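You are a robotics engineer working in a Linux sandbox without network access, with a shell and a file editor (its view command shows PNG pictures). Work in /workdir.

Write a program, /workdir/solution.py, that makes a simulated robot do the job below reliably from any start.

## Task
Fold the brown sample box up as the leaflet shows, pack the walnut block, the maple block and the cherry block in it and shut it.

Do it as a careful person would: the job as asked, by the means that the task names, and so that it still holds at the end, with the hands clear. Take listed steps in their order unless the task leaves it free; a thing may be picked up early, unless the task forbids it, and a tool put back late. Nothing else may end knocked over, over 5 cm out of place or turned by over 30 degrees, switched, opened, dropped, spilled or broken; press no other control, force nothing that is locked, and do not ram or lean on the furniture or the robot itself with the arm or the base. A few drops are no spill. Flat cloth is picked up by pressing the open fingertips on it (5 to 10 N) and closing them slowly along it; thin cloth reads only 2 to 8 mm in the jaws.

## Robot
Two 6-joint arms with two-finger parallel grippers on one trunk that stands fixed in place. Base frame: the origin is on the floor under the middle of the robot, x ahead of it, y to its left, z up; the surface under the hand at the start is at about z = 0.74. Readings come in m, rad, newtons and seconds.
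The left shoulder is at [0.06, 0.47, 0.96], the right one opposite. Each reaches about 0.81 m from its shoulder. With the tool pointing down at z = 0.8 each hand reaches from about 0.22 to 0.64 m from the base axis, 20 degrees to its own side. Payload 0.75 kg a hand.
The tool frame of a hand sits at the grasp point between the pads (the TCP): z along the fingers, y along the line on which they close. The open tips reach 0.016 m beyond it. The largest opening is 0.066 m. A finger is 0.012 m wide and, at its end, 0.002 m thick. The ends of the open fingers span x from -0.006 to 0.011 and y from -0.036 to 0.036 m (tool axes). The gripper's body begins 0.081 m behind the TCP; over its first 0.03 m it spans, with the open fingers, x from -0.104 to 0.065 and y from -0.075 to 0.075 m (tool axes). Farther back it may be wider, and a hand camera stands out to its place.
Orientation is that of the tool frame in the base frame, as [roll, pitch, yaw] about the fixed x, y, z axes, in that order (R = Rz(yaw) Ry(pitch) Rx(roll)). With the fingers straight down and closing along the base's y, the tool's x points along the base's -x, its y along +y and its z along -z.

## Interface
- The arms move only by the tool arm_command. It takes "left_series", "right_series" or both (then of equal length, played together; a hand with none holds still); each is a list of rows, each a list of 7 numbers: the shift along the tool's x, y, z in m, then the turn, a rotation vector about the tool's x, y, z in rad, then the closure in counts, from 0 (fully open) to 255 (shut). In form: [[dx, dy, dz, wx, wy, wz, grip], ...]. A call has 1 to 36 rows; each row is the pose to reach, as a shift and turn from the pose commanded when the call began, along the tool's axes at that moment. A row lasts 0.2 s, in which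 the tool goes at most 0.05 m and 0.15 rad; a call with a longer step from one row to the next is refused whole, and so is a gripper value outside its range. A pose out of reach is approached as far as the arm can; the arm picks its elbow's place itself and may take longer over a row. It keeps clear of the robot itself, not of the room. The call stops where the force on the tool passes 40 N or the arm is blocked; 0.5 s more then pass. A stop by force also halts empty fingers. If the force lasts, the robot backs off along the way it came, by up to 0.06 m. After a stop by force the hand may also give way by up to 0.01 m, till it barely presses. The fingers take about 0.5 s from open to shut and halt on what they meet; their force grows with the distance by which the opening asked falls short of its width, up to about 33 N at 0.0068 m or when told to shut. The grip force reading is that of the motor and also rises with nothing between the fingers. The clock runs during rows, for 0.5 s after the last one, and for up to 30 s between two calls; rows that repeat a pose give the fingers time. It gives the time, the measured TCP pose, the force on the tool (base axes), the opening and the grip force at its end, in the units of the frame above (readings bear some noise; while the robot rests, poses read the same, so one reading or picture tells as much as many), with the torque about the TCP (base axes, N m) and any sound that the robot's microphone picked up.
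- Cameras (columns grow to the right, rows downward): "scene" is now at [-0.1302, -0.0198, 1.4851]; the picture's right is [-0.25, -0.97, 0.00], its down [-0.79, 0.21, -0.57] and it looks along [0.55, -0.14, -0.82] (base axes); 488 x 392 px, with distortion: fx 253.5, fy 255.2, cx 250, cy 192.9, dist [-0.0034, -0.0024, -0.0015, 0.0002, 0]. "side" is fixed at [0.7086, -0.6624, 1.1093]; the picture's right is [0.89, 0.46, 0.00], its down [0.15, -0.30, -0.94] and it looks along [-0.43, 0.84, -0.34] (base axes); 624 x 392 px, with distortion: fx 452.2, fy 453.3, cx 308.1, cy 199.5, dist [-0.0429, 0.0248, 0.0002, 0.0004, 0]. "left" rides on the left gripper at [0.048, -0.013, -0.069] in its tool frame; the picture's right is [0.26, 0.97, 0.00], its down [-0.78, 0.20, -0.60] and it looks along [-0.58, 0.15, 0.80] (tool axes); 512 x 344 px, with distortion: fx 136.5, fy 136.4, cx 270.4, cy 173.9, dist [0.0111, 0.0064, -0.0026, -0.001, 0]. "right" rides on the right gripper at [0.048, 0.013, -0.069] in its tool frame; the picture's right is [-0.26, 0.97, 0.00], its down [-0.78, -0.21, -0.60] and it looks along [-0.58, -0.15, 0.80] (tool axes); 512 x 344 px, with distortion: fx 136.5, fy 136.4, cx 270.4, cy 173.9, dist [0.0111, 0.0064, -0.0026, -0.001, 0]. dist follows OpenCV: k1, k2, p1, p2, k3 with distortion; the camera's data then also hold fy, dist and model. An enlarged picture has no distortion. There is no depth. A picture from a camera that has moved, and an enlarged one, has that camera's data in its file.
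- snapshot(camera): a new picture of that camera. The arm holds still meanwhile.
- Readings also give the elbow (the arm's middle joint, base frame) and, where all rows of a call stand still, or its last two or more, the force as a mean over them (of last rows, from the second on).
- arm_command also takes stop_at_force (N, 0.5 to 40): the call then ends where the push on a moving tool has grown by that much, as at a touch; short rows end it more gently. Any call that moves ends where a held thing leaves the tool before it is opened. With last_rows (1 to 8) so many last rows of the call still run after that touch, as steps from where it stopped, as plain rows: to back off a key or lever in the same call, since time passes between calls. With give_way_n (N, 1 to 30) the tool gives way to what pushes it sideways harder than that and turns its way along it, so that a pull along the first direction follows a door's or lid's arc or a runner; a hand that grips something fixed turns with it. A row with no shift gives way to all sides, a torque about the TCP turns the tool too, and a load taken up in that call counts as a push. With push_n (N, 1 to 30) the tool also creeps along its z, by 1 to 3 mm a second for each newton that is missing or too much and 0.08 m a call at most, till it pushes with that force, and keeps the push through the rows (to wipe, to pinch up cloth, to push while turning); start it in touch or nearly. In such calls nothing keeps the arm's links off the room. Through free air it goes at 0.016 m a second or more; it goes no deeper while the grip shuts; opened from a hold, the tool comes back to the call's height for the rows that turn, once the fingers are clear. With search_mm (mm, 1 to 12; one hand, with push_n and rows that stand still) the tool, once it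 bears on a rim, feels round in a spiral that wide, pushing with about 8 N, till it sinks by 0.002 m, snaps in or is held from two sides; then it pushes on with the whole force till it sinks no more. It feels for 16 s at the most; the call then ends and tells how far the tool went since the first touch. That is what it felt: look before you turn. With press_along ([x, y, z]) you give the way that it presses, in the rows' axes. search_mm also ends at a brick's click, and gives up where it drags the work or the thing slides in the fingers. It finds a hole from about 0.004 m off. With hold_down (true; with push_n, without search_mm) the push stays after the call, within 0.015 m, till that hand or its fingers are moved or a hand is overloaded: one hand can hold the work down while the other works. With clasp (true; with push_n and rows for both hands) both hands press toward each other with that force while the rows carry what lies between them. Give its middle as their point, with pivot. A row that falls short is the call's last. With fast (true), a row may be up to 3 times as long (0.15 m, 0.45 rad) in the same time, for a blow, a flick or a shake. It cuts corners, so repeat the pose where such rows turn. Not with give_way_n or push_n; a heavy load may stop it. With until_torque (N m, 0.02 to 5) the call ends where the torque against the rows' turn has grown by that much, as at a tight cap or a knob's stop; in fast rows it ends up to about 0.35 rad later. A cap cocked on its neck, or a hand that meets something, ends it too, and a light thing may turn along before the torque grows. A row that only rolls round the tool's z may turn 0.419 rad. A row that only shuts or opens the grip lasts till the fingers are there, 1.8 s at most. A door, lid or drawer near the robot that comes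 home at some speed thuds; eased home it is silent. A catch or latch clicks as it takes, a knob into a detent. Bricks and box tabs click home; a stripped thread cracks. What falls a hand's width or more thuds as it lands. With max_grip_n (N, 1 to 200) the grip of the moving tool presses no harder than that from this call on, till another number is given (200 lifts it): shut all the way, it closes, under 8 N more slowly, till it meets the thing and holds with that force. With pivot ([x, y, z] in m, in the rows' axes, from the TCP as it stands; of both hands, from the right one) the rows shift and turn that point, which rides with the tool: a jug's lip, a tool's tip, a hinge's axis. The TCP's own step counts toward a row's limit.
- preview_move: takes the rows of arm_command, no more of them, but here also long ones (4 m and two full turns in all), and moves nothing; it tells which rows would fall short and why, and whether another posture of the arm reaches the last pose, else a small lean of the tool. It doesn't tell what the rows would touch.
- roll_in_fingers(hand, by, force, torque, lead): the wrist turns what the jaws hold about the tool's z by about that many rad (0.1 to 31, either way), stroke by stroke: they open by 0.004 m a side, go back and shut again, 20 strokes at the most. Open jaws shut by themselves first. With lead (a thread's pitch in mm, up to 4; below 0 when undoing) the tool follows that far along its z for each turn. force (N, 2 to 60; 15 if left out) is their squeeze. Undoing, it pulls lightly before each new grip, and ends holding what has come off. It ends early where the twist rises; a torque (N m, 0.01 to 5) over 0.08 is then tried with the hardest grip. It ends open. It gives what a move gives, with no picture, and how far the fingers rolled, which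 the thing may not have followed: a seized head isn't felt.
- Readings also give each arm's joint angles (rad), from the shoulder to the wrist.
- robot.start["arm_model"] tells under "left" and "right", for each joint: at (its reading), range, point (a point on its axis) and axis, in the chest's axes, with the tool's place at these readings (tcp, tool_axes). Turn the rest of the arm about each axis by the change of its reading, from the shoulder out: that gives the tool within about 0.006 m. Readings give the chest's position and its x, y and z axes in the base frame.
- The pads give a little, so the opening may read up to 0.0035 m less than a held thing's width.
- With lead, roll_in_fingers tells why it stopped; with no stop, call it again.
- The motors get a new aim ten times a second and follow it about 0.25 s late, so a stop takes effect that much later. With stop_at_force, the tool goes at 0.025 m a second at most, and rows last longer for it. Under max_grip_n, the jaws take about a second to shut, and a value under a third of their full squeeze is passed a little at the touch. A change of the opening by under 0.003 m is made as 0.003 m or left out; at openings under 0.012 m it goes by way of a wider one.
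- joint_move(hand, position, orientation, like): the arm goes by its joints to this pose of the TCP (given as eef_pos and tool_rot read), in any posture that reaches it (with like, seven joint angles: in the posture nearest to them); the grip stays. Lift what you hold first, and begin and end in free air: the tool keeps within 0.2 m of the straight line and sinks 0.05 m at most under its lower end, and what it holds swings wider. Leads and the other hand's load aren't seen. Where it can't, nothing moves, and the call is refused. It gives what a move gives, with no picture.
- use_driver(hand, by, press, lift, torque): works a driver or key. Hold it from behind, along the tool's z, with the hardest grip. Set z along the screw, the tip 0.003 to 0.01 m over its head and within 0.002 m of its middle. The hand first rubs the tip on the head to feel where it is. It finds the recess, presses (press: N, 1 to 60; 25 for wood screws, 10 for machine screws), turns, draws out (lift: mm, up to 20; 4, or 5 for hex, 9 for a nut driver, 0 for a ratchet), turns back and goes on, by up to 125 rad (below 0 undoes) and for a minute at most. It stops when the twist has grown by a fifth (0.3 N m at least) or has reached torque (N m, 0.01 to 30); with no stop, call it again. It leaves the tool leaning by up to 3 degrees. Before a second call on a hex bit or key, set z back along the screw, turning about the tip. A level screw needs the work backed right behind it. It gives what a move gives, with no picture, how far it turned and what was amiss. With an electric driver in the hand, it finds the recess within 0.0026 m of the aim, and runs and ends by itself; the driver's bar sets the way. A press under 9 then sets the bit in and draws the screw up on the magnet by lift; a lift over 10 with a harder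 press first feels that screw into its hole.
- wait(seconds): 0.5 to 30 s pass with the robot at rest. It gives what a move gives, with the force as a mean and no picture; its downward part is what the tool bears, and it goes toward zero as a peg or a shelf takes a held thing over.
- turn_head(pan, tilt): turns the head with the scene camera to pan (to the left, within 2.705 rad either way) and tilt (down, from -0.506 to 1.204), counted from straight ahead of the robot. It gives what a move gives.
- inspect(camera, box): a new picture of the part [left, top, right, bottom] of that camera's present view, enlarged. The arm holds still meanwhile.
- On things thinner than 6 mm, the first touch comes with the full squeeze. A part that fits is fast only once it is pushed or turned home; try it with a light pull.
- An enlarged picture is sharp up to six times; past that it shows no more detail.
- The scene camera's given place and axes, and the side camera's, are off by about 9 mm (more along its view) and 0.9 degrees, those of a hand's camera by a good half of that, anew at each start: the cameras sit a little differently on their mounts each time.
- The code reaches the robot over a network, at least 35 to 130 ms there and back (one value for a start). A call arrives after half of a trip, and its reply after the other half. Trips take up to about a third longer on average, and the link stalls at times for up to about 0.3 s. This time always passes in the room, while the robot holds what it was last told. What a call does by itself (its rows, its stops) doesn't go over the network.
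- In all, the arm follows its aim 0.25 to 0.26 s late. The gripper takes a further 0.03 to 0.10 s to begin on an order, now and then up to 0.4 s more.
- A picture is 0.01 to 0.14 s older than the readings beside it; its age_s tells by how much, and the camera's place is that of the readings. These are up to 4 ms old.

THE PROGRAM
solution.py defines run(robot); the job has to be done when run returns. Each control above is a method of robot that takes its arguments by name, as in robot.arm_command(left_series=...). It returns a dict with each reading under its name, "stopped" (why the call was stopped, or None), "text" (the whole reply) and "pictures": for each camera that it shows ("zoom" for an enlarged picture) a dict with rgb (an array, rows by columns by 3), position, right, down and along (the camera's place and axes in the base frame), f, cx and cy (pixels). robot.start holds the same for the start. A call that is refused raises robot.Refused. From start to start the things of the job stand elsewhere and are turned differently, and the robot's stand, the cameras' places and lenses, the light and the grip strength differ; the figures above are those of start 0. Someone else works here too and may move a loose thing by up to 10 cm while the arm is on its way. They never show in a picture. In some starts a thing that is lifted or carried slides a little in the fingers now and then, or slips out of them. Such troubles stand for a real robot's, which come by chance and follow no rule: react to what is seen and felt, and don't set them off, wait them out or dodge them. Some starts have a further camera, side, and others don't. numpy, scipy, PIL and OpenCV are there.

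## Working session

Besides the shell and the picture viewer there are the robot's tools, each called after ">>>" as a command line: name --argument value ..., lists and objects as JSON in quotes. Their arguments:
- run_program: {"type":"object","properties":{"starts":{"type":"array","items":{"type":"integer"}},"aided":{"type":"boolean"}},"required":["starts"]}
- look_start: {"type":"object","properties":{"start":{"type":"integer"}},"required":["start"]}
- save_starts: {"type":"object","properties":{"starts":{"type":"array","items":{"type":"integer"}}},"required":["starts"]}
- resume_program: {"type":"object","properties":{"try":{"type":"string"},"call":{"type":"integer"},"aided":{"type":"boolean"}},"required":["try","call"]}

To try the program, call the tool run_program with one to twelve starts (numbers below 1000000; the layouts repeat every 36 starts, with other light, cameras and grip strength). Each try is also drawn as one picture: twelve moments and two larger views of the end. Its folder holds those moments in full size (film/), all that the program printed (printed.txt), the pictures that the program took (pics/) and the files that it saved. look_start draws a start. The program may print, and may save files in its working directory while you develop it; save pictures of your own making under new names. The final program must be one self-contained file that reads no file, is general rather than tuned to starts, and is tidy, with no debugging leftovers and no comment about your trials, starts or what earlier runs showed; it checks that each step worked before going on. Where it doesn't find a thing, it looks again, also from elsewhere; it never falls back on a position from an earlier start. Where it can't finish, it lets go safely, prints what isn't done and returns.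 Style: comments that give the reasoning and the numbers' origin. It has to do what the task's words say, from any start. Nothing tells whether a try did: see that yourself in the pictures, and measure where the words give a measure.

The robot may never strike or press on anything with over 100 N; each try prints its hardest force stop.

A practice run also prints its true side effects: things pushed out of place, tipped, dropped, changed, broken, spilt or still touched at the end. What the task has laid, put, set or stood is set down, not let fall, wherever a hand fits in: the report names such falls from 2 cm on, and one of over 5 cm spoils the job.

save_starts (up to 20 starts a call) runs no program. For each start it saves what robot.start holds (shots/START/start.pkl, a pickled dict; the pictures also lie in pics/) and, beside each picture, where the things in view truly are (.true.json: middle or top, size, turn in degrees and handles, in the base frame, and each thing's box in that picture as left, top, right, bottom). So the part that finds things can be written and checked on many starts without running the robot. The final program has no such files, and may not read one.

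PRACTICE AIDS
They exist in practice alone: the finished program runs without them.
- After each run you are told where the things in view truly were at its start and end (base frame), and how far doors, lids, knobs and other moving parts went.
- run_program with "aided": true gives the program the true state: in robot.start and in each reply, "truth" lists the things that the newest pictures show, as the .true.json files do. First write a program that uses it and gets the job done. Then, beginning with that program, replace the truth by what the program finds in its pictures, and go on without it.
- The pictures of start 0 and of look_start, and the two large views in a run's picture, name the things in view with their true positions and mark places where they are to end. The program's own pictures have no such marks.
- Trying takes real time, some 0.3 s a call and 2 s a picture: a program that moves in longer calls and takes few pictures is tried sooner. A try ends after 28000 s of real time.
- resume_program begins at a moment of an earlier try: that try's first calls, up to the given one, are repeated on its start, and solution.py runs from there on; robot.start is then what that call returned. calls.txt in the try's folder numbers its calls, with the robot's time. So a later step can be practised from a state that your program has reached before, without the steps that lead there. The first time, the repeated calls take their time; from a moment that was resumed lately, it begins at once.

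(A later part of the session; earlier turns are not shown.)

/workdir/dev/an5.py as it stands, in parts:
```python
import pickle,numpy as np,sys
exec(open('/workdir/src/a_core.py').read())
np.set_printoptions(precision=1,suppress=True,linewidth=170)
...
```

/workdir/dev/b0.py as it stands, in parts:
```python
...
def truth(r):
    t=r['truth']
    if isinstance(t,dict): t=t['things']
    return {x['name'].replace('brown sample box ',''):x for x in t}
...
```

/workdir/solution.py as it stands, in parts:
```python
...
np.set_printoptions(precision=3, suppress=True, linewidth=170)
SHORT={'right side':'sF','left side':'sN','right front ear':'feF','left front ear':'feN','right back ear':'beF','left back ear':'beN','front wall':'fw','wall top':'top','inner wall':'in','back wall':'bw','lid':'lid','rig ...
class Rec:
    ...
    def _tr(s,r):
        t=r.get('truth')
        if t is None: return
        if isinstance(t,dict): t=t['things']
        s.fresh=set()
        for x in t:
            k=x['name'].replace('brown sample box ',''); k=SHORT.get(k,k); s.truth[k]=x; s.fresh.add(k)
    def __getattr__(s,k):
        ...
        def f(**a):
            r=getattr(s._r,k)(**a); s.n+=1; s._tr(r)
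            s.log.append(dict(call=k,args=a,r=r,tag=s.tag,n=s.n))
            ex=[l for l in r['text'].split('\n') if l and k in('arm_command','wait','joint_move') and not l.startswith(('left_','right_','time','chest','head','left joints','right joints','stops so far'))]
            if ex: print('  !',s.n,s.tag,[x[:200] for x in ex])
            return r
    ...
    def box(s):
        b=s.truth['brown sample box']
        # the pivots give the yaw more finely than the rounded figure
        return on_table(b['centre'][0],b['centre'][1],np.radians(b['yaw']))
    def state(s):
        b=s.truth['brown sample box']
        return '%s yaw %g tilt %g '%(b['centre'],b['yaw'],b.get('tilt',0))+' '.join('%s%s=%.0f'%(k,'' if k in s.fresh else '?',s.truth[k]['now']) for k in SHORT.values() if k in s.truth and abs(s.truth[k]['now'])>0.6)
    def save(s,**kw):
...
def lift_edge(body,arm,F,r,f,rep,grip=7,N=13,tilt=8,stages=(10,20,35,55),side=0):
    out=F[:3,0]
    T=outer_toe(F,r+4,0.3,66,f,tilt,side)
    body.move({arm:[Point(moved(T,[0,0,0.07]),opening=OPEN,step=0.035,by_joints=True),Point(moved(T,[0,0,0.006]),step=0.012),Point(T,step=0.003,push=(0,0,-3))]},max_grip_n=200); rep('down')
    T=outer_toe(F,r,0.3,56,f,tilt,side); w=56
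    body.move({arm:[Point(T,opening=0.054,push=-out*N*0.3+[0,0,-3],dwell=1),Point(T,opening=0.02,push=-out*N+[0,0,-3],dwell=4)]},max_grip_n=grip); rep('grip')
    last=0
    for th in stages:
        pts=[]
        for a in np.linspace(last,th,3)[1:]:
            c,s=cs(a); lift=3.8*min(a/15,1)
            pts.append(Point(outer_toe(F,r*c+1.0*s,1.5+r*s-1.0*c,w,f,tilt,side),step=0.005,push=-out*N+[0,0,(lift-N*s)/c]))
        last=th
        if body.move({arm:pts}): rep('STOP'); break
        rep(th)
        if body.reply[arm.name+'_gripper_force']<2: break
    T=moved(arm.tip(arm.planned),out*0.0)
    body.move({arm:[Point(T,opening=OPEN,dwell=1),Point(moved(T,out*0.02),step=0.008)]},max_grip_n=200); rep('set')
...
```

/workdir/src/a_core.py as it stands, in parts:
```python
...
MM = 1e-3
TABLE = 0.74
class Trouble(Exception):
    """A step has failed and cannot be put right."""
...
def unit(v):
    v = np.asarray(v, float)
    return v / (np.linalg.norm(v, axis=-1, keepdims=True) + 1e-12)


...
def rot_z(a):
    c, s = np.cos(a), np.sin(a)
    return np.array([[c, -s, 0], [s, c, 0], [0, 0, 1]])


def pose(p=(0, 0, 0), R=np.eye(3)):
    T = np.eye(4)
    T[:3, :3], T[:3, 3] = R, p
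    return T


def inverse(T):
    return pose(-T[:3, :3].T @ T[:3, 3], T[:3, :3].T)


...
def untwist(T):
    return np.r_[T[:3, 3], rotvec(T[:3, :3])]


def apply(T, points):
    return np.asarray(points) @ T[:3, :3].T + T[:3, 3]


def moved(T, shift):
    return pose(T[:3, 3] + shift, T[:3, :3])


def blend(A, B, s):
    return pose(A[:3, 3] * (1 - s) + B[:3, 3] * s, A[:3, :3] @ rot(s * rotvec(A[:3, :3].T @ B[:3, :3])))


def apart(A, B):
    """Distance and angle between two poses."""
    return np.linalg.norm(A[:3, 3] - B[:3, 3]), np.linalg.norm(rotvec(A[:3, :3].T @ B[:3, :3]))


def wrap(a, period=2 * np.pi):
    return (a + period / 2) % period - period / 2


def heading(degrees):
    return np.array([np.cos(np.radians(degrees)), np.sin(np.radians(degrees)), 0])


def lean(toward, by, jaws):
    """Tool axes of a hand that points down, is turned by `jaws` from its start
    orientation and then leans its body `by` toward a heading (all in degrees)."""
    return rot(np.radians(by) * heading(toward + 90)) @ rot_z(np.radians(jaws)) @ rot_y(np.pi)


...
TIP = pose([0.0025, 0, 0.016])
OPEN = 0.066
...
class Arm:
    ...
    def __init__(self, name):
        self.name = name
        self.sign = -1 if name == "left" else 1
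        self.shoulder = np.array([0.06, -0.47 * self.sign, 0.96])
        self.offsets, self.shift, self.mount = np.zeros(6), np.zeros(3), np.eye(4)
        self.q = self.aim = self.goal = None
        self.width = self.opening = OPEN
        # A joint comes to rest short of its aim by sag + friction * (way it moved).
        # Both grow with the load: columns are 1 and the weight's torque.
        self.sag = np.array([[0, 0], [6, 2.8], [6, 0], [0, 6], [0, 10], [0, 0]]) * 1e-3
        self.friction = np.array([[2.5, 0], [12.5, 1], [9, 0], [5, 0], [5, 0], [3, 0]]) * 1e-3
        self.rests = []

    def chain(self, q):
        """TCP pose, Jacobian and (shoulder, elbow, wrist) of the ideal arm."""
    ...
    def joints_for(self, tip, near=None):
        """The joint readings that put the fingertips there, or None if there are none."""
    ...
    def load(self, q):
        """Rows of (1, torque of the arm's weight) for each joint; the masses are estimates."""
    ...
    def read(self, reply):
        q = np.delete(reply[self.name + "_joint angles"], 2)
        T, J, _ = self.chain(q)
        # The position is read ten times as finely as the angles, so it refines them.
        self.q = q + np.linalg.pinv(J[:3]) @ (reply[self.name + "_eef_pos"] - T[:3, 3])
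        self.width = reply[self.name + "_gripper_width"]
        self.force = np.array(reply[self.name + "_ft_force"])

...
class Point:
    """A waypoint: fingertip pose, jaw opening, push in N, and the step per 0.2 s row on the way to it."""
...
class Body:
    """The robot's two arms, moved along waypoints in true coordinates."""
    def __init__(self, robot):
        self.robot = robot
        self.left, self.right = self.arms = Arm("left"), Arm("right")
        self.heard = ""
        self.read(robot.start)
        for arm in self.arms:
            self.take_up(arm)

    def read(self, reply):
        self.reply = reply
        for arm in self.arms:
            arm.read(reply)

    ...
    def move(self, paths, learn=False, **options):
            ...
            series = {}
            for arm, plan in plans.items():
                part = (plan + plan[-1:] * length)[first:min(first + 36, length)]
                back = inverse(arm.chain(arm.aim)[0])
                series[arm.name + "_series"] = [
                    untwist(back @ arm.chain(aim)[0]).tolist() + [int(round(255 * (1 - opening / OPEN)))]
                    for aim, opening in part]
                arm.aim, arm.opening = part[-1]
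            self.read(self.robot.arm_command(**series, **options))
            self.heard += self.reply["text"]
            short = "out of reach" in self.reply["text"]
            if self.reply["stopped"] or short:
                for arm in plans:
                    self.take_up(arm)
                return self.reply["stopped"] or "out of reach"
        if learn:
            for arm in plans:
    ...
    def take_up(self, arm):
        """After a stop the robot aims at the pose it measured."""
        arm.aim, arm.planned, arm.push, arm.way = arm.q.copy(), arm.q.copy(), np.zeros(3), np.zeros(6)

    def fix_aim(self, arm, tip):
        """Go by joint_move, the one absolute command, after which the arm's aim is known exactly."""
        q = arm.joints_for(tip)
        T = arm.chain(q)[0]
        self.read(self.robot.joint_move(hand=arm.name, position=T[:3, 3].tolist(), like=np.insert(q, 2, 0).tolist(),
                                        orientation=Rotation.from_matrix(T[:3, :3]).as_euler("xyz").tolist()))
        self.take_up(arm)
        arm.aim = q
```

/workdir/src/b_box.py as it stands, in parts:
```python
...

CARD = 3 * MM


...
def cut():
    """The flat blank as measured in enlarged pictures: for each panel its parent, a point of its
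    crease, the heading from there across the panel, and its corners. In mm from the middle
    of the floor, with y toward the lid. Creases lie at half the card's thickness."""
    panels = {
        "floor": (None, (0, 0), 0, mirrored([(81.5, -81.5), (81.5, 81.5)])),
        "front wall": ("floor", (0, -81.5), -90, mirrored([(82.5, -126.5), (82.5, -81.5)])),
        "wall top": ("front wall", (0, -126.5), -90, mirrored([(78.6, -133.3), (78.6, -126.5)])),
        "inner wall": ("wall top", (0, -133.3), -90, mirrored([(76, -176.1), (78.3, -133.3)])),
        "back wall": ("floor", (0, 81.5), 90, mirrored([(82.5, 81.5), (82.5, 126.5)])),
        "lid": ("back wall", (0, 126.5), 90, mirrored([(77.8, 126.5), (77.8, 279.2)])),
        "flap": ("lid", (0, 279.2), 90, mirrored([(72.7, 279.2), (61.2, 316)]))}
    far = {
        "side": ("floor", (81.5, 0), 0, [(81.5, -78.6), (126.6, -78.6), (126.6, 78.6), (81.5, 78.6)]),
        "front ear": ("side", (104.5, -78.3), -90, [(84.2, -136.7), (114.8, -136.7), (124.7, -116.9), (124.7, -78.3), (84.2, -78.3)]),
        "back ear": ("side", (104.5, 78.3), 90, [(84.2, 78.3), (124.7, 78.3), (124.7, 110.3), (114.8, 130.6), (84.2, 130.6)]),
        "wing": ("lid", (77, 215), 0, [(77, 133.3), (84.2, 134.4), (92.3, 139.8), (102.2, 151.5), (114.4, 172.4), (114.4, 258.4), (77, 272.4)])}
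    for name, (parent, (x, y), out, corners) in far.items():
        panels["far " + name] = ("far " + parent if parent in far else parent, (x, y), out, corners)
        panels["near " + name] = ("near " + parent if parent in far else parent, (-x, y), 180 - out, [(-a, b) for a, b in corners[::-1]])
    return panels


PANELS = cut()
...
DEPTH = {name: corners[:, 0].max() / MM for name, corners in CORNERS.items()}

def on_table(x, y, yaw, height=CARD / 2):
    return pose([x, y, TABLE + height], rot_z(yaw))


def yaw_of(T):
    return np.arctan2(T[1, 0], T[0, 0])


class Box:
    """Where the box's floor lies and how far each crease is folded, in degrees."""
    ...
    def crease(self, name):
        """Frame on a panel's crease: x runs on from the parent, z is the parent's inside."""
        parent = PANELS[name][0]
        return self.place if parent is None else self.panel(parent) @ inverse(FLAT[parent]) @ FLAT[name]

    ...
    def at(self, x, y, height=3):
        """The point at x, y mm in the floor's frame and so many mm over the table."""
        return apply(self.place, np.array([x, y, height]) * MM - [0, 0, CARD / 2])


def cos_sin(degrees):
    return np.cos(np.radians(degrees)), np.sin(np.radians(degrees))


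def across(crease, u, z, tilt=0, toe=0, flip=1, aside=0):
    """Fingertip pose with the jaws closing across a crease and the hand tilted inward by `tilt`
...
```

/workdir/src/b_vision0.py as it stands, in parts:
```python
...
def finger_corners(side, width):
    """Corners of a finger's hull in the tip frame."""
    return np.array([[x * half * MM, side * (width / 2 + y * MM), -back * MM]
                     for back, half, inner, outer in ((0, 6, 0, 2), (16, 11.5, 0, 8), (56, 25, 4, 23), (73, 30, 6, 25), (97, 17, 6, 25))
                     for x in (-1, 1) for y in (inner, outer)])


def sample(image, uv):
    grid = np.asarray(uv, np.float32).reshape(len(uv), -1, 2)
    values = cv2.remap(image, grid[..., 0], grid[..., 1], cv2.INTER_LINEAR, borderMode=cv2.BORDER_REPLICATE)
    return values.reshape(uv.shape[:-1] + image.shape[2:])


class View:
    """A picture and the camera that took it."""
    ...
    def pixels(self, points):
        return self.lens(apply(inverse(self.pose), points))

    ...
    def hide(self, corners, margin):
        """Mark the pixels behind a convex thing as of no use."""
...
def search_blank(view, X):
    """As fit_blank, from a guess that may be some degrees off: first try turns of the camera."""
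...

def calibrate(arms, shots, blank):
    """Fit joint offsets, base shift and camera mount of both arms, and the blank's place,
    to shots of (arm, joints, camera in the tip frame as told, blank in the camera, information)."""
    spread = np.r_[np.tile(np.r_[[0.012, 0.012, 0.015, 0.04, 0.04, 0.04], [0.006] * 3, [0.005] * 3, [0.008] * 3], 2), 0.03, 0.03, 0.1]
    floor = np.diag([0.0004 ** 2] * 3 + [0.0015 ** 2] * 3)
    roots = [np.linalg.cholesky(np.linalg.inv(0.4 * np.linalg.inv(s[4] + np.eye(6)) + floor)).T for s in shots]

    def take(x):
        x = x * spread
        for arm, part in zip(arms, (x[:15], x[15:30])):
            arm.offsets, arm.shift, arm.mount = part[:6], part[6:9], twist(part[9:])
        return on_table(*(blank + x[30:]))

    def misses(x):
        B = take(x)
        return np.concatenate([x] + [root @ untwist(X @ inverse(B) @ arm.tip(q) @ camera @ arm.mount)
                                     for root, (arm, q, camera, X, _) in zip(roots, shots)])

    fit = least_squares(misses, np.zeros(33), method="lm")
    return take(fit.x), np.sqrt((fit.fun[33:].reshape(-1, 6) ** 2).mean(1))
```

View /workdir/m.png

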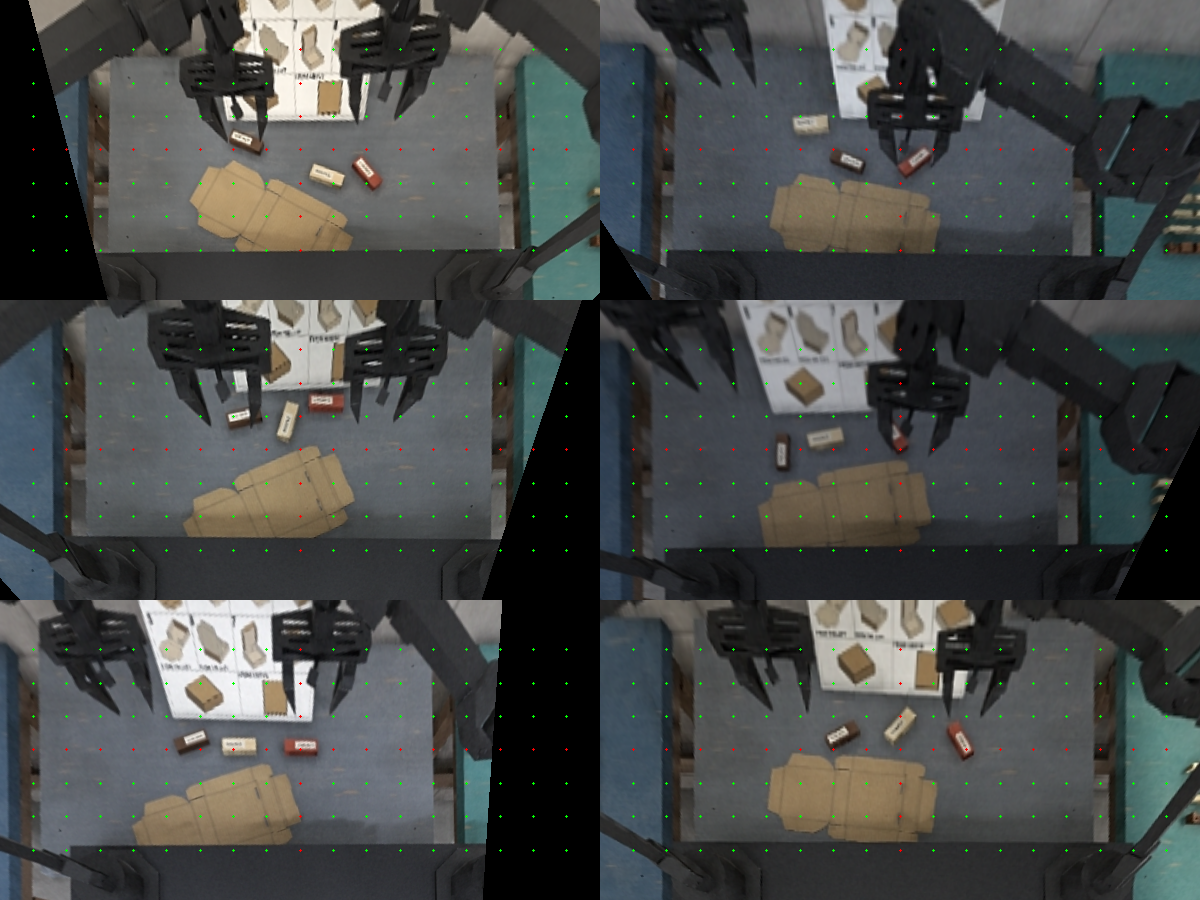

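```bash
cd /workdir; python3 - <<'EOF'
s=open('src/b_vision0.py').read()
s=s.replace("CARD = 3 * MM\n","")
a=s.index("def on_table"); b=s.index("def calibrate")
s=s[:a]+s[b:]
open('src/c_vision.py','w').write(s)
EOF
cat > src/d_job.py <<'EOF'


# ---------------------------------------------------------------- the job

BLOCKS = ("walnut", "maple", "cherry")
BLOCK = np.array([100, 36, 18]) * MM
# Here both arms reach all creases, and a hand at the near ones clears the robot's deck.
WORK = on_table(0.365, -0.02, 0)
UP = np.array([0, 0, 1.0])
# Hand poses that look at the blank from many postures: x, y, z, lean's heading, lean, jaws' turn.
CALIBRATION = [(0.32, 0.22, 0.88, 90, 10, 60), (0.38, 0.10, 0.85, 170, 30, 0), (0.36, 0.0, 0.85, 115, 30, 30),
               (0.33, 0.10, 0.86, 120, 15, -40), (0.30, 0.18, 0.86, -30, 15, -70), (0.40, 0.12, 0.85, 60, 30, -70),
               (0.34, 0.02, 0.84, 120, 25, -130), (0.33, 0.16, 0.86, 70, 45, -90)]


def outline(place, half, step=0.01):
    """Points that cover a rectangle on the table."""
    x, y = np.meshgrid(*(np.linspace(-h, h, int(2 * h / step) + 2) for h in half[:2]))
    return apply(place, np.column_stack([x.ravel(), y.ravel(), 0 * x.ravel()]))[:, :2]


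def footprint(place):
    """Points that cover the flat blank."""
    return np.vstack([outline(place @ pose([0, y * MM, 0]), np.array(half) * MM)
                      for y, half in ((-3, (127, 134)), (203, (115, 70)), (68, (78, 248)))])


def gap(a, b):
    return cKDTree(a).query(b)[0].min()


class Job:
    def __init__(self, robot):
        self.robot, self.body = robot, Body(robot)
        self.left, self.right = self.arms = self.body.arms
        self.box, self.blocks, self.leaflet = None, {}, None

    # ------------------------------------------------------------ moving

    def move(self, paths, **options):
        """True if the paths were played to their end."""
        stopped = self.body.move(paths, **options)
        if stopped:
            for arm in paths:
                arm.unsure = True
        return not stopped

    def rest(self, arm):
        return pose([0.32, -0.40 * arm.sign, 1.0], lean(0, 0, 0))

    def safe_height(self):
        return max(self.box.corners(name)[:, 2].max() for name in PANELS) + 0.045 if self.box else 0.9

    def rise(self, *arms):
        """Take the hands straight up till they are over everything."""
        paths = {}
        for arm in arms:
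            tip = arm.tip(arm.planned)
            paths[arm] = [Point(moved(tip, UP * max(self.safe_height() - tip[2, 3], 0.004)), step=0.015)]
        self.move(paths, max_grip_n=200)
        for arm in arms:
            if arm.unsure:
                self.body.fix_aim(arm, moved(arm.tip(), 0.02 * UP))

    def travel(self, goals, opening=None):
        """Bring hands that are in free air over their goals."""
        paths = {arm: [Point(moved(tip, UP * max(self.safe_height() - tip[2, 3], 0)), opening, step=0.04, by_joints=True)]
                 for arm, tip in goals.items()}
        if not self.move(paths, learn=True):
            raise Trouble("a hand was stopped on its way: " + str(self.body.reply["stopped"]))

    def retire(self, *arms):
        self.travel({arm: self.rest(arm) for arm in arms})

    @staticmethod
    def easiest(arm, options):
        """Of equally good paths (lists of tip poses) the one in reach that rolls the wrist least."""
        rated = []
        for tips in options:
            postures = [arm.joints_for(moved(tip, height * UP)) for tip in tips for height in (0, 0.07)]
            if all(q is not None for q in postures):
                rated.append((np.abs(np.array(postures)[:, 5]).max(), len(rated), tips))
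        return min(rated)[2] if rated else None

    def poke(self, arm, points, least=0):
        """Poses of a shut hand at these points, leaning to its own side as little as reach allows."""
        for by in range(least, 46, 5):
            tips = self.easiest(arm, [[pose(p, lean(-90 * arm.sign, by, 90 * arm.sign)) for p in points]])
            if tips:
                return tips
        return None

    def press(self, goals, force):
        """Set shut fingertips down at their goals and leave them pressing."""
        self.travel(goals, 0.0)
        return self.move({arm: [Point(moved(tip, 0.006 * UP), step=0.015), Point(tip, push=-force * UP, step=0.003)]
                          for arm, tip in goals.items()})

    def hold(self, arm, y, force=16):
        """Pin the box to the table on its middle line, with the hand leaning out of the other's way."""
        self.press({arm: self.poke(arm, [self.box.at(0, y, 6)], 30)[0]}, force)

    # ------------------------------------------------------------ blocks

    def grips(self, arm, places, most=20, height=6):
        """Tip poses for holding a block across its width at each of its places, or None."""
        for by in range(0, most + 1, 5):
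            options = []
            for way, turn in itertools.product((1, -1), (0, 180)):
                grip = pose([0, 0, height * MM - BLOCK[2] / 2 + 0.006 * np.sin(np.radians(by))], lean(0, way * by, turn))
                for ends in itertools.product((0, np.pi), repeat=len(places) - 1):
                    options.append([place @ pose(R=rot_z(end)) @ grip for place, end in zip(places, (0, *ends))])
            tips = self.easiest(arm, options)
            if tips:
                return tips
        return None

    def off_leaflet(self, tip):
        """Whether an open hand at this pose is clear of the leaflet, which leans back by 30 degrees."""
        corners = apply(tip, np.array([(0, 42, 0), (0, -42, 0), (20, 80, -97), (20, -80, -97), (-20, 80, -97),
                                       (-20, -80, -97), (-104, 20, -115), (-104, -20, -115), (66, 0, -80)]) * MM)
        foot, low, high = self.leaflet
        beside = (corners[:, 1] < low - 0.05) | (corners[:, 1] > high + 0.05)
        return (beside | (corners[:, 0] < foot - 0.015 + 0.4 * (corners[:, 2] - TABLE))).all()

    def free_spot(self, name, arm):
        """The nearest place on this arm's side where a block is out of the way of the folding."""
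        taken = np.vstack([footprint(blend(self.box.place, WORK, s)) for s in (0, 0.33, 0.67, 1)]
                          + [outline(WORK, (0.06, 0.6))]
                          + [outline(place, BLOCK / 2) for other, place in self.blocks.items() if other != name])
        middle = np.mean(self.leaflet[1:])
        spots = [on_table(x, y * -arm.sign, 0, BLOCK[2] / 2) for y in np.arange(0.2, 0.62, 0.01) for x in (0.51, 0.53)]
        for spot in spots:
            # The table is 1.17 m wide, and the leaflet stands at its middle.
            if (abs(spot[1, 3] - middle) < 0.53 and gap(taken, outline(spot, BLOCK / 2)) > 0.033
                    and (spot[0, 3] + 0.07 < self.leaflet[0] or abs(spot[1, 3] - middle) > 0.26)):
                return spot
        return None

    def pull(self, name):
        """Draw a block that is too far out toward the nearer arm, with a fingertip on its top."""
        top = self.blocks[name][:3, 3] + UP * (BLOCK[2] / 2 + 0.002)
        arm = min(self.arms, key=lambda a: np.linalg.norm(a.shoulder - top))
        toward = np.degrees(np.arctan2(*(arm.shoulder - top)[1::-1]))
        others = np.vstack([footprint(self.box.place)] + [outline(p, BLOCK / 2) for n, p in self.blocks.items() if n != name])
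        ways = [0.05 * heading(toward + turn) for turn in (0, -25, 25, -50, 50)]
        way = max(ways, key=lambda w: min(gap(others, outline(moved(self.blocks[name], w), BLOCK / 2)), 0.02))
        for by in range(20, 56, 5):
            tips = self.easiest(arm, [[pose(p, lean(toward, by, toward + 180)) for p in (top, top + way)]])
            if tips:
                self.press({arm: tips[0]}, 8)
                self.move({arm: [Point(tips[1], push=-8 * UP + 3 * unit(way), step=0.006)]})
                self.rise(arm)
                return self.retire(arm)
        raise Trouble(f"the {name} block is out of reach")

    def carry(self, name, arm, tips, height, grip=25):
        """Take a block at the first pose and set it down at the second; False if it was lost."""
        start, end = tips
        self.travel({arm: moved(start, 0.07 * UP)}, OPEN)
        if not self.still_there(name, arm):
            return False
        held = self.move({arm: [Point(moved(start, 0.02 * UP), step=0.015), Point(start, step=0.006)]})
        held = held and self.move({arm: [Point(start, 0.0, dwell=4)]}, max_grip_n=grip) and 0.03 < arm.width < 0.04
        held = held and self.move({arm: [Point(moved(start, height * UP), step=0.012),
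                                         Point(moved(end, height * UP), step=0.025, by_joints=True)]}) and arm.width > 0.03
        if held:
            self.move({arm: [Point(moved(end, 0.006 * UP), step=0.012), Point(moved(end, -0.001 * UP), step=0.003, dwell=1)]})
        self.move({arm: [Point(arm.tip(arm.planned), 0.042, dwell=2)]})
        self.rise(arm)
        return held

    def clear_table(self):
        """The blank has to be pulled out to where the blocks lie, so they are put aside first."""
        parked = set()
        for _ in range(12):
            self.find_blocks()
            todo = [name for name in BLOCKS if name not in parked]
            if not todo:
                return
            plans = []
            for name, arm in itertools.product(todo, self.arms):
                spot = self.free_spot(name, arm)
                tips = spot is not None and self.grips(arm, [self.blocks[name], spot], 25)
                if tips and self.off_leaflet(tips[0]):
                    plans.append((np.linalg.norm(self.blocks[name][:3, 3] - arm.shoulder), name, arm, tips))
            if plans:
                _, name, arm, tips = min(plans, key=lambda plan: plan[0])
                if self.carry(name, arm, tips, 0.03):
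                    parked.add(name)
                self.retire(arm)
            else:
                self.pull(min(todo, key=lambda name: self.blocks[name][0, 3]))
        raise Trouble("the blocks could not be put aside")

    # ------------------------------------------------------------ placing the box

    def place_box(self, left_at, right_at, within=0.012):
        """Slide the box to the work place under two fingertips; each takes the first of its spots in reach."""
        for _ in range(4):
            there = Box(WORK)
            if max(np.linalg.norm(self.box.at(0, y) - there.at(0, y)) for y in (-130, 270)) < within:
                return
            paths = {}
            for arm, spots in ((self.left, left_at), (self.right, right_at)):
                for spot in spots:
                    ends = [box.at(*spot, 5) for box in (self.box, there)]
                    if arm not in paths and ends[0][0] > 0.26 and self.poke(arm, ends, 15):
                        paths[arm] = self.poke(arm, ends, 15)
            if len(paths) < 2:
                break
            self.press({arm: tips[0] for arm, tips in paths.items()}, 10)
            ways = {arm: tips[1][:3, 3] - tips[0][:3, 3] for arm, tips in paths.items()}
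            longest = max(np.linalg.norm(way) for way in ways.values())
            # Card slides on the table with a friction of 0.4.
            self.move({arm: [Point(blend(*paths[arm], s), push=-10 * UP + 4 * unit(ways[arm]), step=1)
                             for s in np.linspace(0, 1, int(longest / 0.006) + 3)] for arm in paths})
            self.rise(*self.arms)
            self.retire(*self.arms)
            self.look()
        raise Trouble("the box could not be brought to the work place")

    def place_blank(self):
        self.look()
        self.place_box([(x, y) for x in (0, 30, 60, 100) for y in (220, 180)], [(x, y) for x in (0, 30, 60, 100) for y in (-50, -10)])

    # ------------------------------------------------------------ folding

    def stroke(self, arm, crease, depth, start, peak, press=22, dwell=0):
        """Fold a panel on with one hand. The inner fingertip pins the parent to the table while the
        hand tilts about it; the outer pad carries the panel's edge along, then closes in behind it."""
        def edge(angle):
            c, s = cos_sin(angle)
            return np.array([depth * c + 1.5 * s, depth * s - 1.5 * c])

        u = max(edge(start)[0] + 4.5 - OPEN / MM, -depth - 6)
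        toe, steepest = np.array([u, 1.5]), 30

        def shut_to(angle, tilt):
            c, s = cos_sin(angle)
            if angle < 90 + tilt:
                return (edge(angle) - toe) @ cos_sin(tilt)
            return (1.5 - u * s + 1.5 * c) / np.sin(np.radians(angle - tilt))

        # The edge sticks to the pad at the height at which it met it.
        met, path = (edge(start) - toe) @ cos_sin(88), []
        for angle in np.arange(start, max(peak, start + 1), 2.0):
            reach = edge(angle) - toe
            tilt = np.degrees(np.arctan2(*reach[::-1]) - np.arcsin(min(met / np.linalg.norm(reach), 1)))
            if tilt > steepest and path:
                break
            path.append((angle, tilt, shut_to(angle, tilt)))
        lifted, (angle, tilt, _) = len(path), path[-1]
        # With a friction of 0.55 the edge slides up the pad once the two are 45 degrees apart.
        while angle - tilt > 45 and angle + 2 <= peak:
            angle, tilt = angle + 2, min(tilt + 1, steepest)
            lever = (toe + shut_to(angle, tilt) * np.array(cos_sin(tilt))) @ cos_sin(angle)
            if angle > 90 + tilt and (lever < 15 or (edge(angle) - toe) @ cos_sin(tilt) < 4):
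                break
            path.append((angle, tilt, shut_to(angle, tilt)))
        path = path[:lifted][::2] + path[lifted:][::-2][::-1]
        lifted = (lifted + 1) // 2

        def tip(tilt, width):
            return across(crease, u, 1.5, tilt, -width / 2, flip)

        flip = min((1, -1), key=lambda f: abs(self.roll(arm, across(crease, u, 1.5, 0, -30, f))))
        _, tilt, width = path[0]
        down = tip(tilt, OPEN / MM)
        self.travel({arm: down}, OPEN)
        going = self.move({arm: [Point(moved(down, 0.005 * UP), step=0.012), Point(down, push=-6 * UP, step=0.003),
                                 Point(tip(tilt, width), (width - 0.5) * MM, -6 * UP, 0.002, dwell=1),
                                 Point(tip(tilt, width), push=-press * UP, dwell=1)]})
        going = going and self.move({arm: [Point(tip(t, w), (w - 5) * MM, -press * UP, 0.005, dwell=3 * (k == 0))
                                           for k, (_, t, w) in enumerate(path[:lifted])]}, max_grip_n=9)
        self.note("lifted", arm, path[lifted - 1])
        if going and path[lifted:]:
            going = self.move({arm: [Point(tip(t, w), (w - 2) * MM, -press * UP, 0.003) for _, t, w in path[lifted:]]}, max_grip_n=18)
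            self.note("folded", arm, path[-1])
            if dwell:
                self.robot.wait(seconds=dwell)
        if going:
            _, tilt, width = path[-1]
            self.move({arm: [Point(tip(tilt, width), push=-10 * UP), Point(tip(tilt, OPEN / MM), OPEN, -4 * UP, 0.002)]})
        else:
            self.move({arm: [Point(moved(arm.tip(), 0.004 * UP)), Point(moved(arm.tip(), 0.02 * UP), OPEN, step=0.004)]})
        self.rise(arm)
        return path[-1][0]

    @staticmethod
    def roll(arm, tip):
        q = arm.joints_for(tip)
        return 9 if q is None else q[5]

    def fold(self, name, arm, along, wanted, peak, strokes=9):
        """Stroke a panel till it stays at the wanted angle or over."""
        for _ in range(strokes):
            angle = self.box.angles[name]
            if angle >= wanted:
                return
            self.stroke(arm, moved(self.box.crease(name), self.box.place[:3, 1] * along * MM), DEPTH[name], angle, peak)
            self.travel({arm: moved(arm.tip(arm.planned), [0, -0.1 * arm.sign, 0.06])})
            self.look()
        raise Trouble(f"the {name} does not stay up")

    def fold_sides(self):
        for name in ("far side", "near side"):
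            self.fold(name, self.right, -35, 84, 166)
        self.retire(self.right)

    def fold_wings(self):
        for name in ("far wing", "near wing"):
            self.fold(name, self.left, 0, 86, 168)
        self.retire(self.left)
EOF
python3 - <<'EOF'
import re
p='/workdir/src/a_core.py'; s=open(p).read()
s=s.replace("        self.rests = []\n","        self.rests, self.unsure = [], False\n")
s=s.replace("        self.take_up(arm)\n        arm.aim = q\n","        self.take_up(arm)\n        arm.aim, arm.unsure = q, False\n")
open(p,'w').write(s)
EOF
cat > src/z_dev.py <<'EOF'


# ---------------------------------------------------------------- dev harness
import pickle, time, os, traceback, copy
np.set_printoptions(precision=3, suppress=True, linewidth=170)
def truth_name(n):
    n=n.replace('brown sample box ','').replace('right','far').replace('left','near').replace('lid wing','wing').replace('lid flap','flap')
    return n
def short(n): return ''.join(w[0] for w in n.split()) if ' ' in n else n
class Rec:
    def __init__(s,robot):
        s._r=robot; s.start=robot.start; s.Refused=robot.Refused; s.log=[]; s.truth={}; s.n=0; s.base=0; s.tag=''; s.t0=time.time(); s.fresh=set()
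        s._tr(robot.start)
    def _tr(s,r):
        t=r.get('truth')
        if t is None: return
        if isinstance(t,dict): t=t['things']
        s.fresh=set()
        for x in t:
            k=truth_name(x['name']); s.truth[k]=x; s.fresh.add(k)
    def __getattr__(s,k):
        if k.startswith('_'): raise AttributeError(k)
        def f(**a):
            r=getattr(s._r,k)(**a); s.n+=1; s._tr(r)
            keep=dict(r)
            if 'pictures' in keep: keep['pictures']={c:dict(p,rgb=cv2.imencode('.png',p['rgb'])[1]) for c,p in (r['pictures'] or {}).items()}
            s.log.append(dict(call=k,args=a,r=keep,tag=s.tag,n=s.base+s.n,extra=s.extra() if keep.get('pictures') else None))
            ex=[l for l in r['text'].split('\n') if l and k in('arm_command','wait','joint_move') and not l.startswith(('left_','right_','time','chest','head','left joints','right joints','stops so far'))]
            if ex: print('  !',s.base+s.n,s.tag,[x[:160] for x in ex])
            return r
        return f
    def extra(s): return None
    def place(s):
        b=s.truth['brown sample box']; yaw=np.radians(b['yaw'])
        if all(k in s.fresh for k in('front wall','back wall')):
            d=np.subtract(s.truth['back wall']['pivot'],s.truth['front wall']['pivot']); y2=np.arctan2(-d[0],d[1])
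            yaw+=np.clip(0.7*wrap(y2-yaw),-0.009,0.009)
        return on_table(b['centre'][0],b['centre'][1],yaw)
    def angles(s): return {k:s.truth[k]['now'] for k in PANELS if k in s.truth}
    def block(s,n):
        b=s.truth[n+' block']; return on_table(b['centre'][0],b['centre'][1],np.radians(b['yaw']),b['centre'][2]-TABLE)
    def state(s):
        b=s.truth['brown sample box']
        return '%s y%g t%g '%(b['centre'][:2],b['yaw'],b.get('tilt',0))+' '.join('%s%s=%.0f'%(short(k),'' if k in s.fresh else '?',v) for k,v in s.angles().items() if abs(v)>0.6)
class Aided(Job):
    verbose=True
    def hand_view(s,arm):
        v=View(s.robot.snapshot(camera=arm.name)['pictures'][arm.name])
        v.cam=inverse(arm.chain(arm.q)[0]@TIP)@v.told
        v.pose=arm.tip()@v.cam@arm.mount
        for k in (1,-1): v.hide(apply(arm.tip(),finger_corners(k,arm.width)),9)
        return v
    def zoom(s,P,half=0.2,camera='scene'):
        if camera not in s.cams:
            s.cams[camera]=View(s.robot.snapshot(camera=camera)['pictures'][camera])
        v=s.cams[camera]; u=v.pixels(np.array(P,float)); a=v.height/v.width; h=max(half*v.f[0]/np.linalg.norm(P-v.pose[:3,3]),v.width/12+.5)
        u=np.clip(u,[h,h*a],[v.width-1-h,v.height-1-h*a])
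        return s.robot.inspect(camera=camera,box=[int(u[0]-h),int(u[1]-h*a),int(u[0]+h),int(u[1]+h*a)])
    def begin(s):
        r=s.robot; s.cams={}; s.G=np.eye(4)
        r.turn_head(pan=0.0,tilt=1.0)
        for arm in s.arms: s.body.fix_aim(arm,s.rest(arm))
        s.zoom([0.42,0.05,TABLE],0.5); s.zoom([0.32,0.1,TABLE],0.3)
        B=B0=r.place(); shots=[]; blank=np.array([B0[0,3],B0[1,3],yaw_of(B0)])
        for arm in s.arms:
            m=-arm.sign
            for x,y,z,az,tilt,jaws in CALIBRATION:
                s.body.move({arm:[Point(pose([x,m*y,z],lean(m*az,tilt,m*jaws)),step=0.035,by_joints=True)]},learn=True)
                v=s.hand_view(arm); X,info,n,share=search_blank(v,inverse(v.pose)@B)
                if n>40 and share>0.7:
                    shots.append((arm,arm.q.copy(),v.cam,X,info)); B,chi=calibrate(s.arms,shots,blank)
            s.retire(arm)
        s.zoom([0.32,0.1,TABLE],0.3)
        print('cal',len(shots),'chi max',chi.max().round(1),'moved',(r.place()-B0)[:2,3])
        s.G=B@inverse(r.place()); print('G',untwist(s.G)*1000)
        v=s.cams['scene']; X,Y=np.meshgrid(np.arange(0.5,0.8,0.003),np.arange(-0.4,0.6,0.003),indexing='ij')
        im=sample(v.rgb,v.pixels(np.stack([X,Y,X*0+TABLE],-1))).min(-1); n,lab,st,_=cv2.connectedComponentsWithStats((im>0.72*np.percentile(im,95)).astype(np.uint8))
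        k=1+st[1:,4].argmax(); foot=X[lab==k].min(); row=(lab==k)&(X<foot+0.03); s.leaflet=(foot-0.01,Y[row].min(),Y[row].max()); print('leaflet',np.round(s.leaflet,3))
        s.look()
    def look(s):
        s.zoom(s.box.at(0,65) if s.box else [0.32,0.1,TABLE],0.29)
        s.box=Box(s.G@s.robot.place(),s.robot.angles())
        if s.verbose: print('    look',s.robot.base+s.robot.n,s.robot.state())
    def find_blocks(s):
        s.zoom([0.48,0.05,TABLE],0.55)
        s.blocks={n:s.G@s.robot.block(n) for n in BLOCKS}; s.box=Box(s.G@s.robot.place(),s.robot.angles())
        print('    blocks',[(n,*p[:3,3].round(3).tolist(),round(np.degrees(yaw_of(p)))) for n,p in s.blocks.items()])
    def still_there(s,name,arm):
        s.hand_view(arm); return apart(s.G@s.robot.block(name),s.blocks[name])[0]<0.005
    def note(s,what,arm,info=(),half=0.16):
        s.zoom(arm.tip()[:3,3],half)
        print('  ',what,np.round(info,1),'w%.1f g%.1f'%(arm.width*1e3,s.body.reply[arm.name+'_gripper_force']),arm.force,s.robot.state())
    def mark(s,name):
        n=s.robot.base+s.robot.n
        s.marks[name]=copy.deepcopy(dict(n=n,arms=[a.__dict__ for a in s.arms],truth=s.robot.truth,job=plain({k:v for k,v in s.__dict__.items() if k not in('robot','body','left','right','arms','marks')})))
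        print('MARK',name,n,'t %.0f'%s.body.reply['time'])
def plain(x):
    if isinstance(x,(Box,View)): return ('obj',type(x).__name__,x.__dict__)
    if isinstance(x,dict): return {k:plain(v) for k,v in x.items()}
    return x
def unplain(x):
    if isinstance(x,tuple) and len(x)==3 and isinstance(x[0],str) and x[0]=='obj':
        o=object.__new__(globals()[x[1]]); o.__dict__.update(x[2]); return o
    if isinstance(x,dict): return {k:unplain(v) for k,v in x.items()}
    return x
def play(robot,steps,source=None,cls=None):
    """source: (glob of runs, mark): the run whose mark matches the present readings is taken."""
    import glob
    robot=Rec(robot); job=(cls or Aided)(robot); job.marks={}
    if source:
        best=[]
        for f in glob.glob('/workdir/runs/%s/marks.pkl'%source[0]):
            m=pickle.load(open(f,'rb')).get(source[1])
            if m: best.append((sum(np.abs(a.q-c['q']).sum() for a,c in zip(job.arms,m['arms'])),f,m))
        d,f,m=min(best,key=lambda b:b[0]); print('resumed',f,source[1],round(d,4))
        for a,c in zip(job.arms,m['arms']): a.__dict__.update(c)
        job.body.read(robot.start); job.__dict__.update(unplain(m['job'])); robot.base=m['n']
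        for k,v in m['truth'].items(): robot.truth.setdefault(k,v)
    robot.extra=lambda:dict(q=[a.q.copy() for a in job.arms],width=[a.width for a in job.arms],cal=[(a.offsets,a.shift,a.mount) for a in job.arms],G=getattr(job,'G',None),truth=copy.deepcopy(robot.truth),fresh=set(robot.fresh),box=job.box and (job.box.place.copy(),dict(job.box.angles)))
    try:
        for step in steps:
            name=step if isinstance(step,str) else step.__name__
            robot.tag=name; print('==',name)
            getattr(job,step)() if isinstance(step,str) else step(job)
            job.mark(name)
    except Exception: traceback.print_exc(file=__import__('sys').stdout)
    job.mark('end')
    pickle.dump(job.marks,open('marks.pkl','wb')); pickle.dump(robot.log,open('log.pkl','wb'))
    print('real s',round(time.time()-robot.t0),'calls',robot.n)
EOF
cat > dev/mk.sh <<'EOF'
#!/bin/bash
# usage: mk.sh experiment.py
cd /workdir; cat src/a_core.py src/b_box.py src/c_vision.py src/d_job.py src/z_dev.py > dev/lib2.py; cat dev/lib2.py $1 > solution.py; python3 -c "import ast;ast.parse(open('/workdir/solution.py').read())"
EOF
cat > dev/x1.py <<'EOF'
def run(robot):
    play(robot,['begin','clear_table','place_blank','fold_sides'])
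EOF
mv src/b_vision0.py dev/old_vision0.py; bash dev/mk.sh dev/x1.py
cat > /tmp/fake.py <<'EOF'
# kinematic dry run: checks only that the code runs and the poses are reachable
import sys,pickle,json,glob
exec(open('/workdir/solution.py').read())
class Fake:
    Refused=Exception
    def __init__(s,n):
        s.start=pickle.load(open(f'/workdir/shots/{n}/start.pkl','rb'))
def dry(n,fn):
    f=Fake(n); job=Job(f); body=job.body
    T={}
    for g in glob.glob(f'/workdir/shots/{n}/pics/*.true.json'):
        for t in json.load(open(g))['things']: T[t['name']]=t
    b=T['brown sample box']; job.box=Box(on_table(*b['centre'][:2],np.radians(b['yaw'])))
    job.blocks={k:on_table(*T[k+' block']['centre'][:2],np.radians(T[k+' block']['yaw']),0.009) for k in BLOCKS}
    my=b['centre'][1]*0.6+0.05
    job.leaflet=(max(0.58,max(outline(p,BLOCK/2)[:,0].max() for p in job.blocks.values())+0.02),my-0.21,my+0.21)
    job.nrows=0
    def move(paths,**o):
        for arm,pts in paths.items():
            rows=Body.rows(arm,pts); arm.planned=arm.q=rows[-1][0]; arm.opening=rows[-1][1]; arm.width=max(arm.opening,0.035); job.nrows+=len(rows)
        return None
    body.move=move; job.look=job.find_blocks=lambda *a,**k:None; job.note=lambda *a,**k:print('   ',a[0],np.round(a[2],1) if len(a)>2 else ''); job.still_there=lambda *a:True
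    for a in job.arms: a.planned=a.q=a.joints_for(job.rest(a))
    fn(job)
EOF
cat > /tmp/t3.py <<'EOF'
exec(open('/tmp/fake.py').read())
def f(job):
    c=job.carry; p=job.pull
    def carry(name,arm,tips,h):
        ok=c(name,arm,tips,h); job.blocks[name]=job.free_spot(name,arm); print(name,arm.name,round(np.degrees(np.arccos(-tips[0][2,2]))),job.blocks[name][:2,3].round(2),end='; '); return ok
    def pull(name):
        p(name); t=job.blocks[name][:3,3]; a=min(job.arms,key=lambda a:np.linalg.norm(a.shoulder-t)); job.blocks[name]=moved(job.blocks[name],0.045*unit((a.shoulder-t)*[1,1,0])); print('pull',name,end='; ')
    job.carry=carry; job.pull=pull; job.clear_table(); print()
    k=[0]
    def look():
        k[0]+=1
        if k[0]>1: job.box=Box(WORK)
    job.look=look; job.place_blank()
for n in range(12): dry(n,f)
def g(job):
    job.box=Box(WORK)
    for name,arm,al in (('far side',job.right,-35),('near wing',job.left,0)):
        for a in (0,10,15,25,30,45,60,75,84):
            print(name,a,end=''); job.stroke(arm,moved(job.box.crease(name),[0,al*MM,0]),DEPTH[name],a,166)
dry(1,g)
EOF
python3 /tmp/t3.py 2>&1 | paste -sd' ' | sed 's/ \(far side\|near wing\)/\n\1/g' | fold -w 2000
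```

```text
cherry right 0 [ 0.53 -0.21]; maple right 0 [ 0.51 -0.28]; walnut left 0 [0.53 0.34];  walnut left 0 [0.53 0.31]; cherry right 0 [ 0.51 -0.27]; maple right 10 [ 0.51 -0.34];  walnut left 0 [0.53 0.37]; cherry left 25 [0.51 0.44]; pull maple; maple left 0 [0.51 0.51];  cherry right 0 [ 0.53 -0.23]; walnut left 0 [0.53 0.31]; maple left 0 [0.51 0.38];  walnut left 0 [0.53 0.31]; cherry right 0 [ 0.51 -0.25]; maple left 10 [0.51 0.38];  walnut left 0 [0.53 0.31]; maple left 20 [0.51 0.38]; pull cherry; cherry right 20 [ 0.53 -0.22];  walnut left 0 [0.51 0.35]; cherry right 10 [ 0.53 -0.21]; maple left 15 [0.51 0.42];  walnut left 0 [0.53 0.34]; maple left 0 [0.51 0.41]; cherry right 25 [ 0.53 -0.21];  walnut left 0 [0.53 0.31]; cherry right 10 [ 0.53 -0.21]; pull maple; maple left 5 [0.51 0.38];  maple left 0 [0.51 0.42]; cherry right 20 [ 0.53 -0.21]; pull walnut; walnut left 0 [0.51 0.49];  walnut left 0 [0.51 0.39]; cherry right 0 [ 0.53 -0.21]; pull maple; maple left 5 [0.51 0.46];  cherry right 0 [ 0.53 -0.21]; walnut left 0 [0.53 0.43]; maple left 25 [0.51 0.5 ]; 
far side 0    lifted [40.  27.7 58.2]
far side 10    lifted [50.  27.3 56.4]
far side 15    lifted [59.  29.6 54.5]
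far side 25    lifted [69.  27.3 51.8]
far side 30    lifted [78.  28.2 48.7]     folded [120.   30.   19.5]
far side 45    lifted [153.   28.3  16. ]
far side 60Traceback (most recent call last):   File "/tmp/t3.py", line 20, in <module>     dry(1,g)     ~~~^^^^^   File "<string>", line 24, in dry   File "/tmp/t3.py", line 19, in g     print(name,a,end=''); job.stroke(arm,moved(job.box.crease(name),[0,al*MM,0]),DEPTH[name],a,166)                           ~~~~~~~~~~^^^^^^^^^^^^^^^^^^^^^^^^^^^^^^^^^^^^^^^^^^^^^^^^^^^^^^^^^^^^^^^   File "<string>", line 816, in stroke   File "<string>", line 584, in move   File "<string>", line 20, in move   File "<string>", line 251, in rows Trouble: the right hand cannot go straight to [ 0.432 -0.055  0.737]
```

```bash
cd /workdir; python3 - <<'EOF'
p='src/d_job.py'; s=open(p).read()
s=s.replace("""            if tilt > steepest and path:
                break""","""            if path and (tilt > steepest or angle - tilt > 50):
                break""")
s=s.replace("angle, tilt = angle + 2, min(tilt + 1, steepest)","angle, tilt = angle + 2, min(tilt + 4, angle - 44, steepest)")
s=s.replace("""            path.append((angle, tilt, shut_to(angle, tilt)))
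        path = path[:lifted]""","""            path.append((angle, tilt, min(shut_to(angle, tilt), OPEN / MM)))
        path = path[:lifted]""")
open(p,'w').write(s)
EOF
bash dev/mk.sh dev/x1.py; sed -i 's/^for n in range(12): dry(n,f)/#&/' /tmp/t3.py; python3 /tmp/t3.py 2>&1 | paste -sd' ' | sed 's/ \(far side\|near wing\)/\n\1/g' | fold -w 2000
```

```text
far side 0    lifted [40.  27.7 58.2]
far side 10    lifted [50.  27.3 56.4]
far side 15    lifted [59.  29.6 54.5]
far side 25    lifted [69.  27.3 51.8]
far side 30    lifted [78.  28.2 48.7]     folded [120.   30.   19.5]
far side 45    lifted [49.   0.1 59.3]     folded [147.   30.   17.7]
far side 60    lifted [60.  -2.  60.2]     folded [160.   30.   16.9]
far side 75    lifted [75. -2. 60.]     folded [165.   30.   17.8]
far side 84    lifted [84.  -2.  55.8]     folded [166.   30.   17.9]
near wing 0    lifted [48.  27.6 56.2]
near wing 10    lifted [62.  29.3 52.8]
near wing 15    lifted [67.  28.5 51.4]
near wing 25    lifted [73.  23.8 49.6]     folded [119.   30.   24.8]
near wing 30    lifted [66.  16.4 52.2]     folded [154.   30.   15.2]
near wing 45    lifted [49.  -0.3 59.5]     folded [163.   30.   13.7]
near wing 60    lifted [60.  -2.  60.4]     folded [166.   30.   14.5]
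near wing 75    lifted [75.  -2.  53.3]     folded [165.  30.  16.]
near wing 84    lifted [84.  -2.  47.5]     folded [166.   30.   15.2]
```

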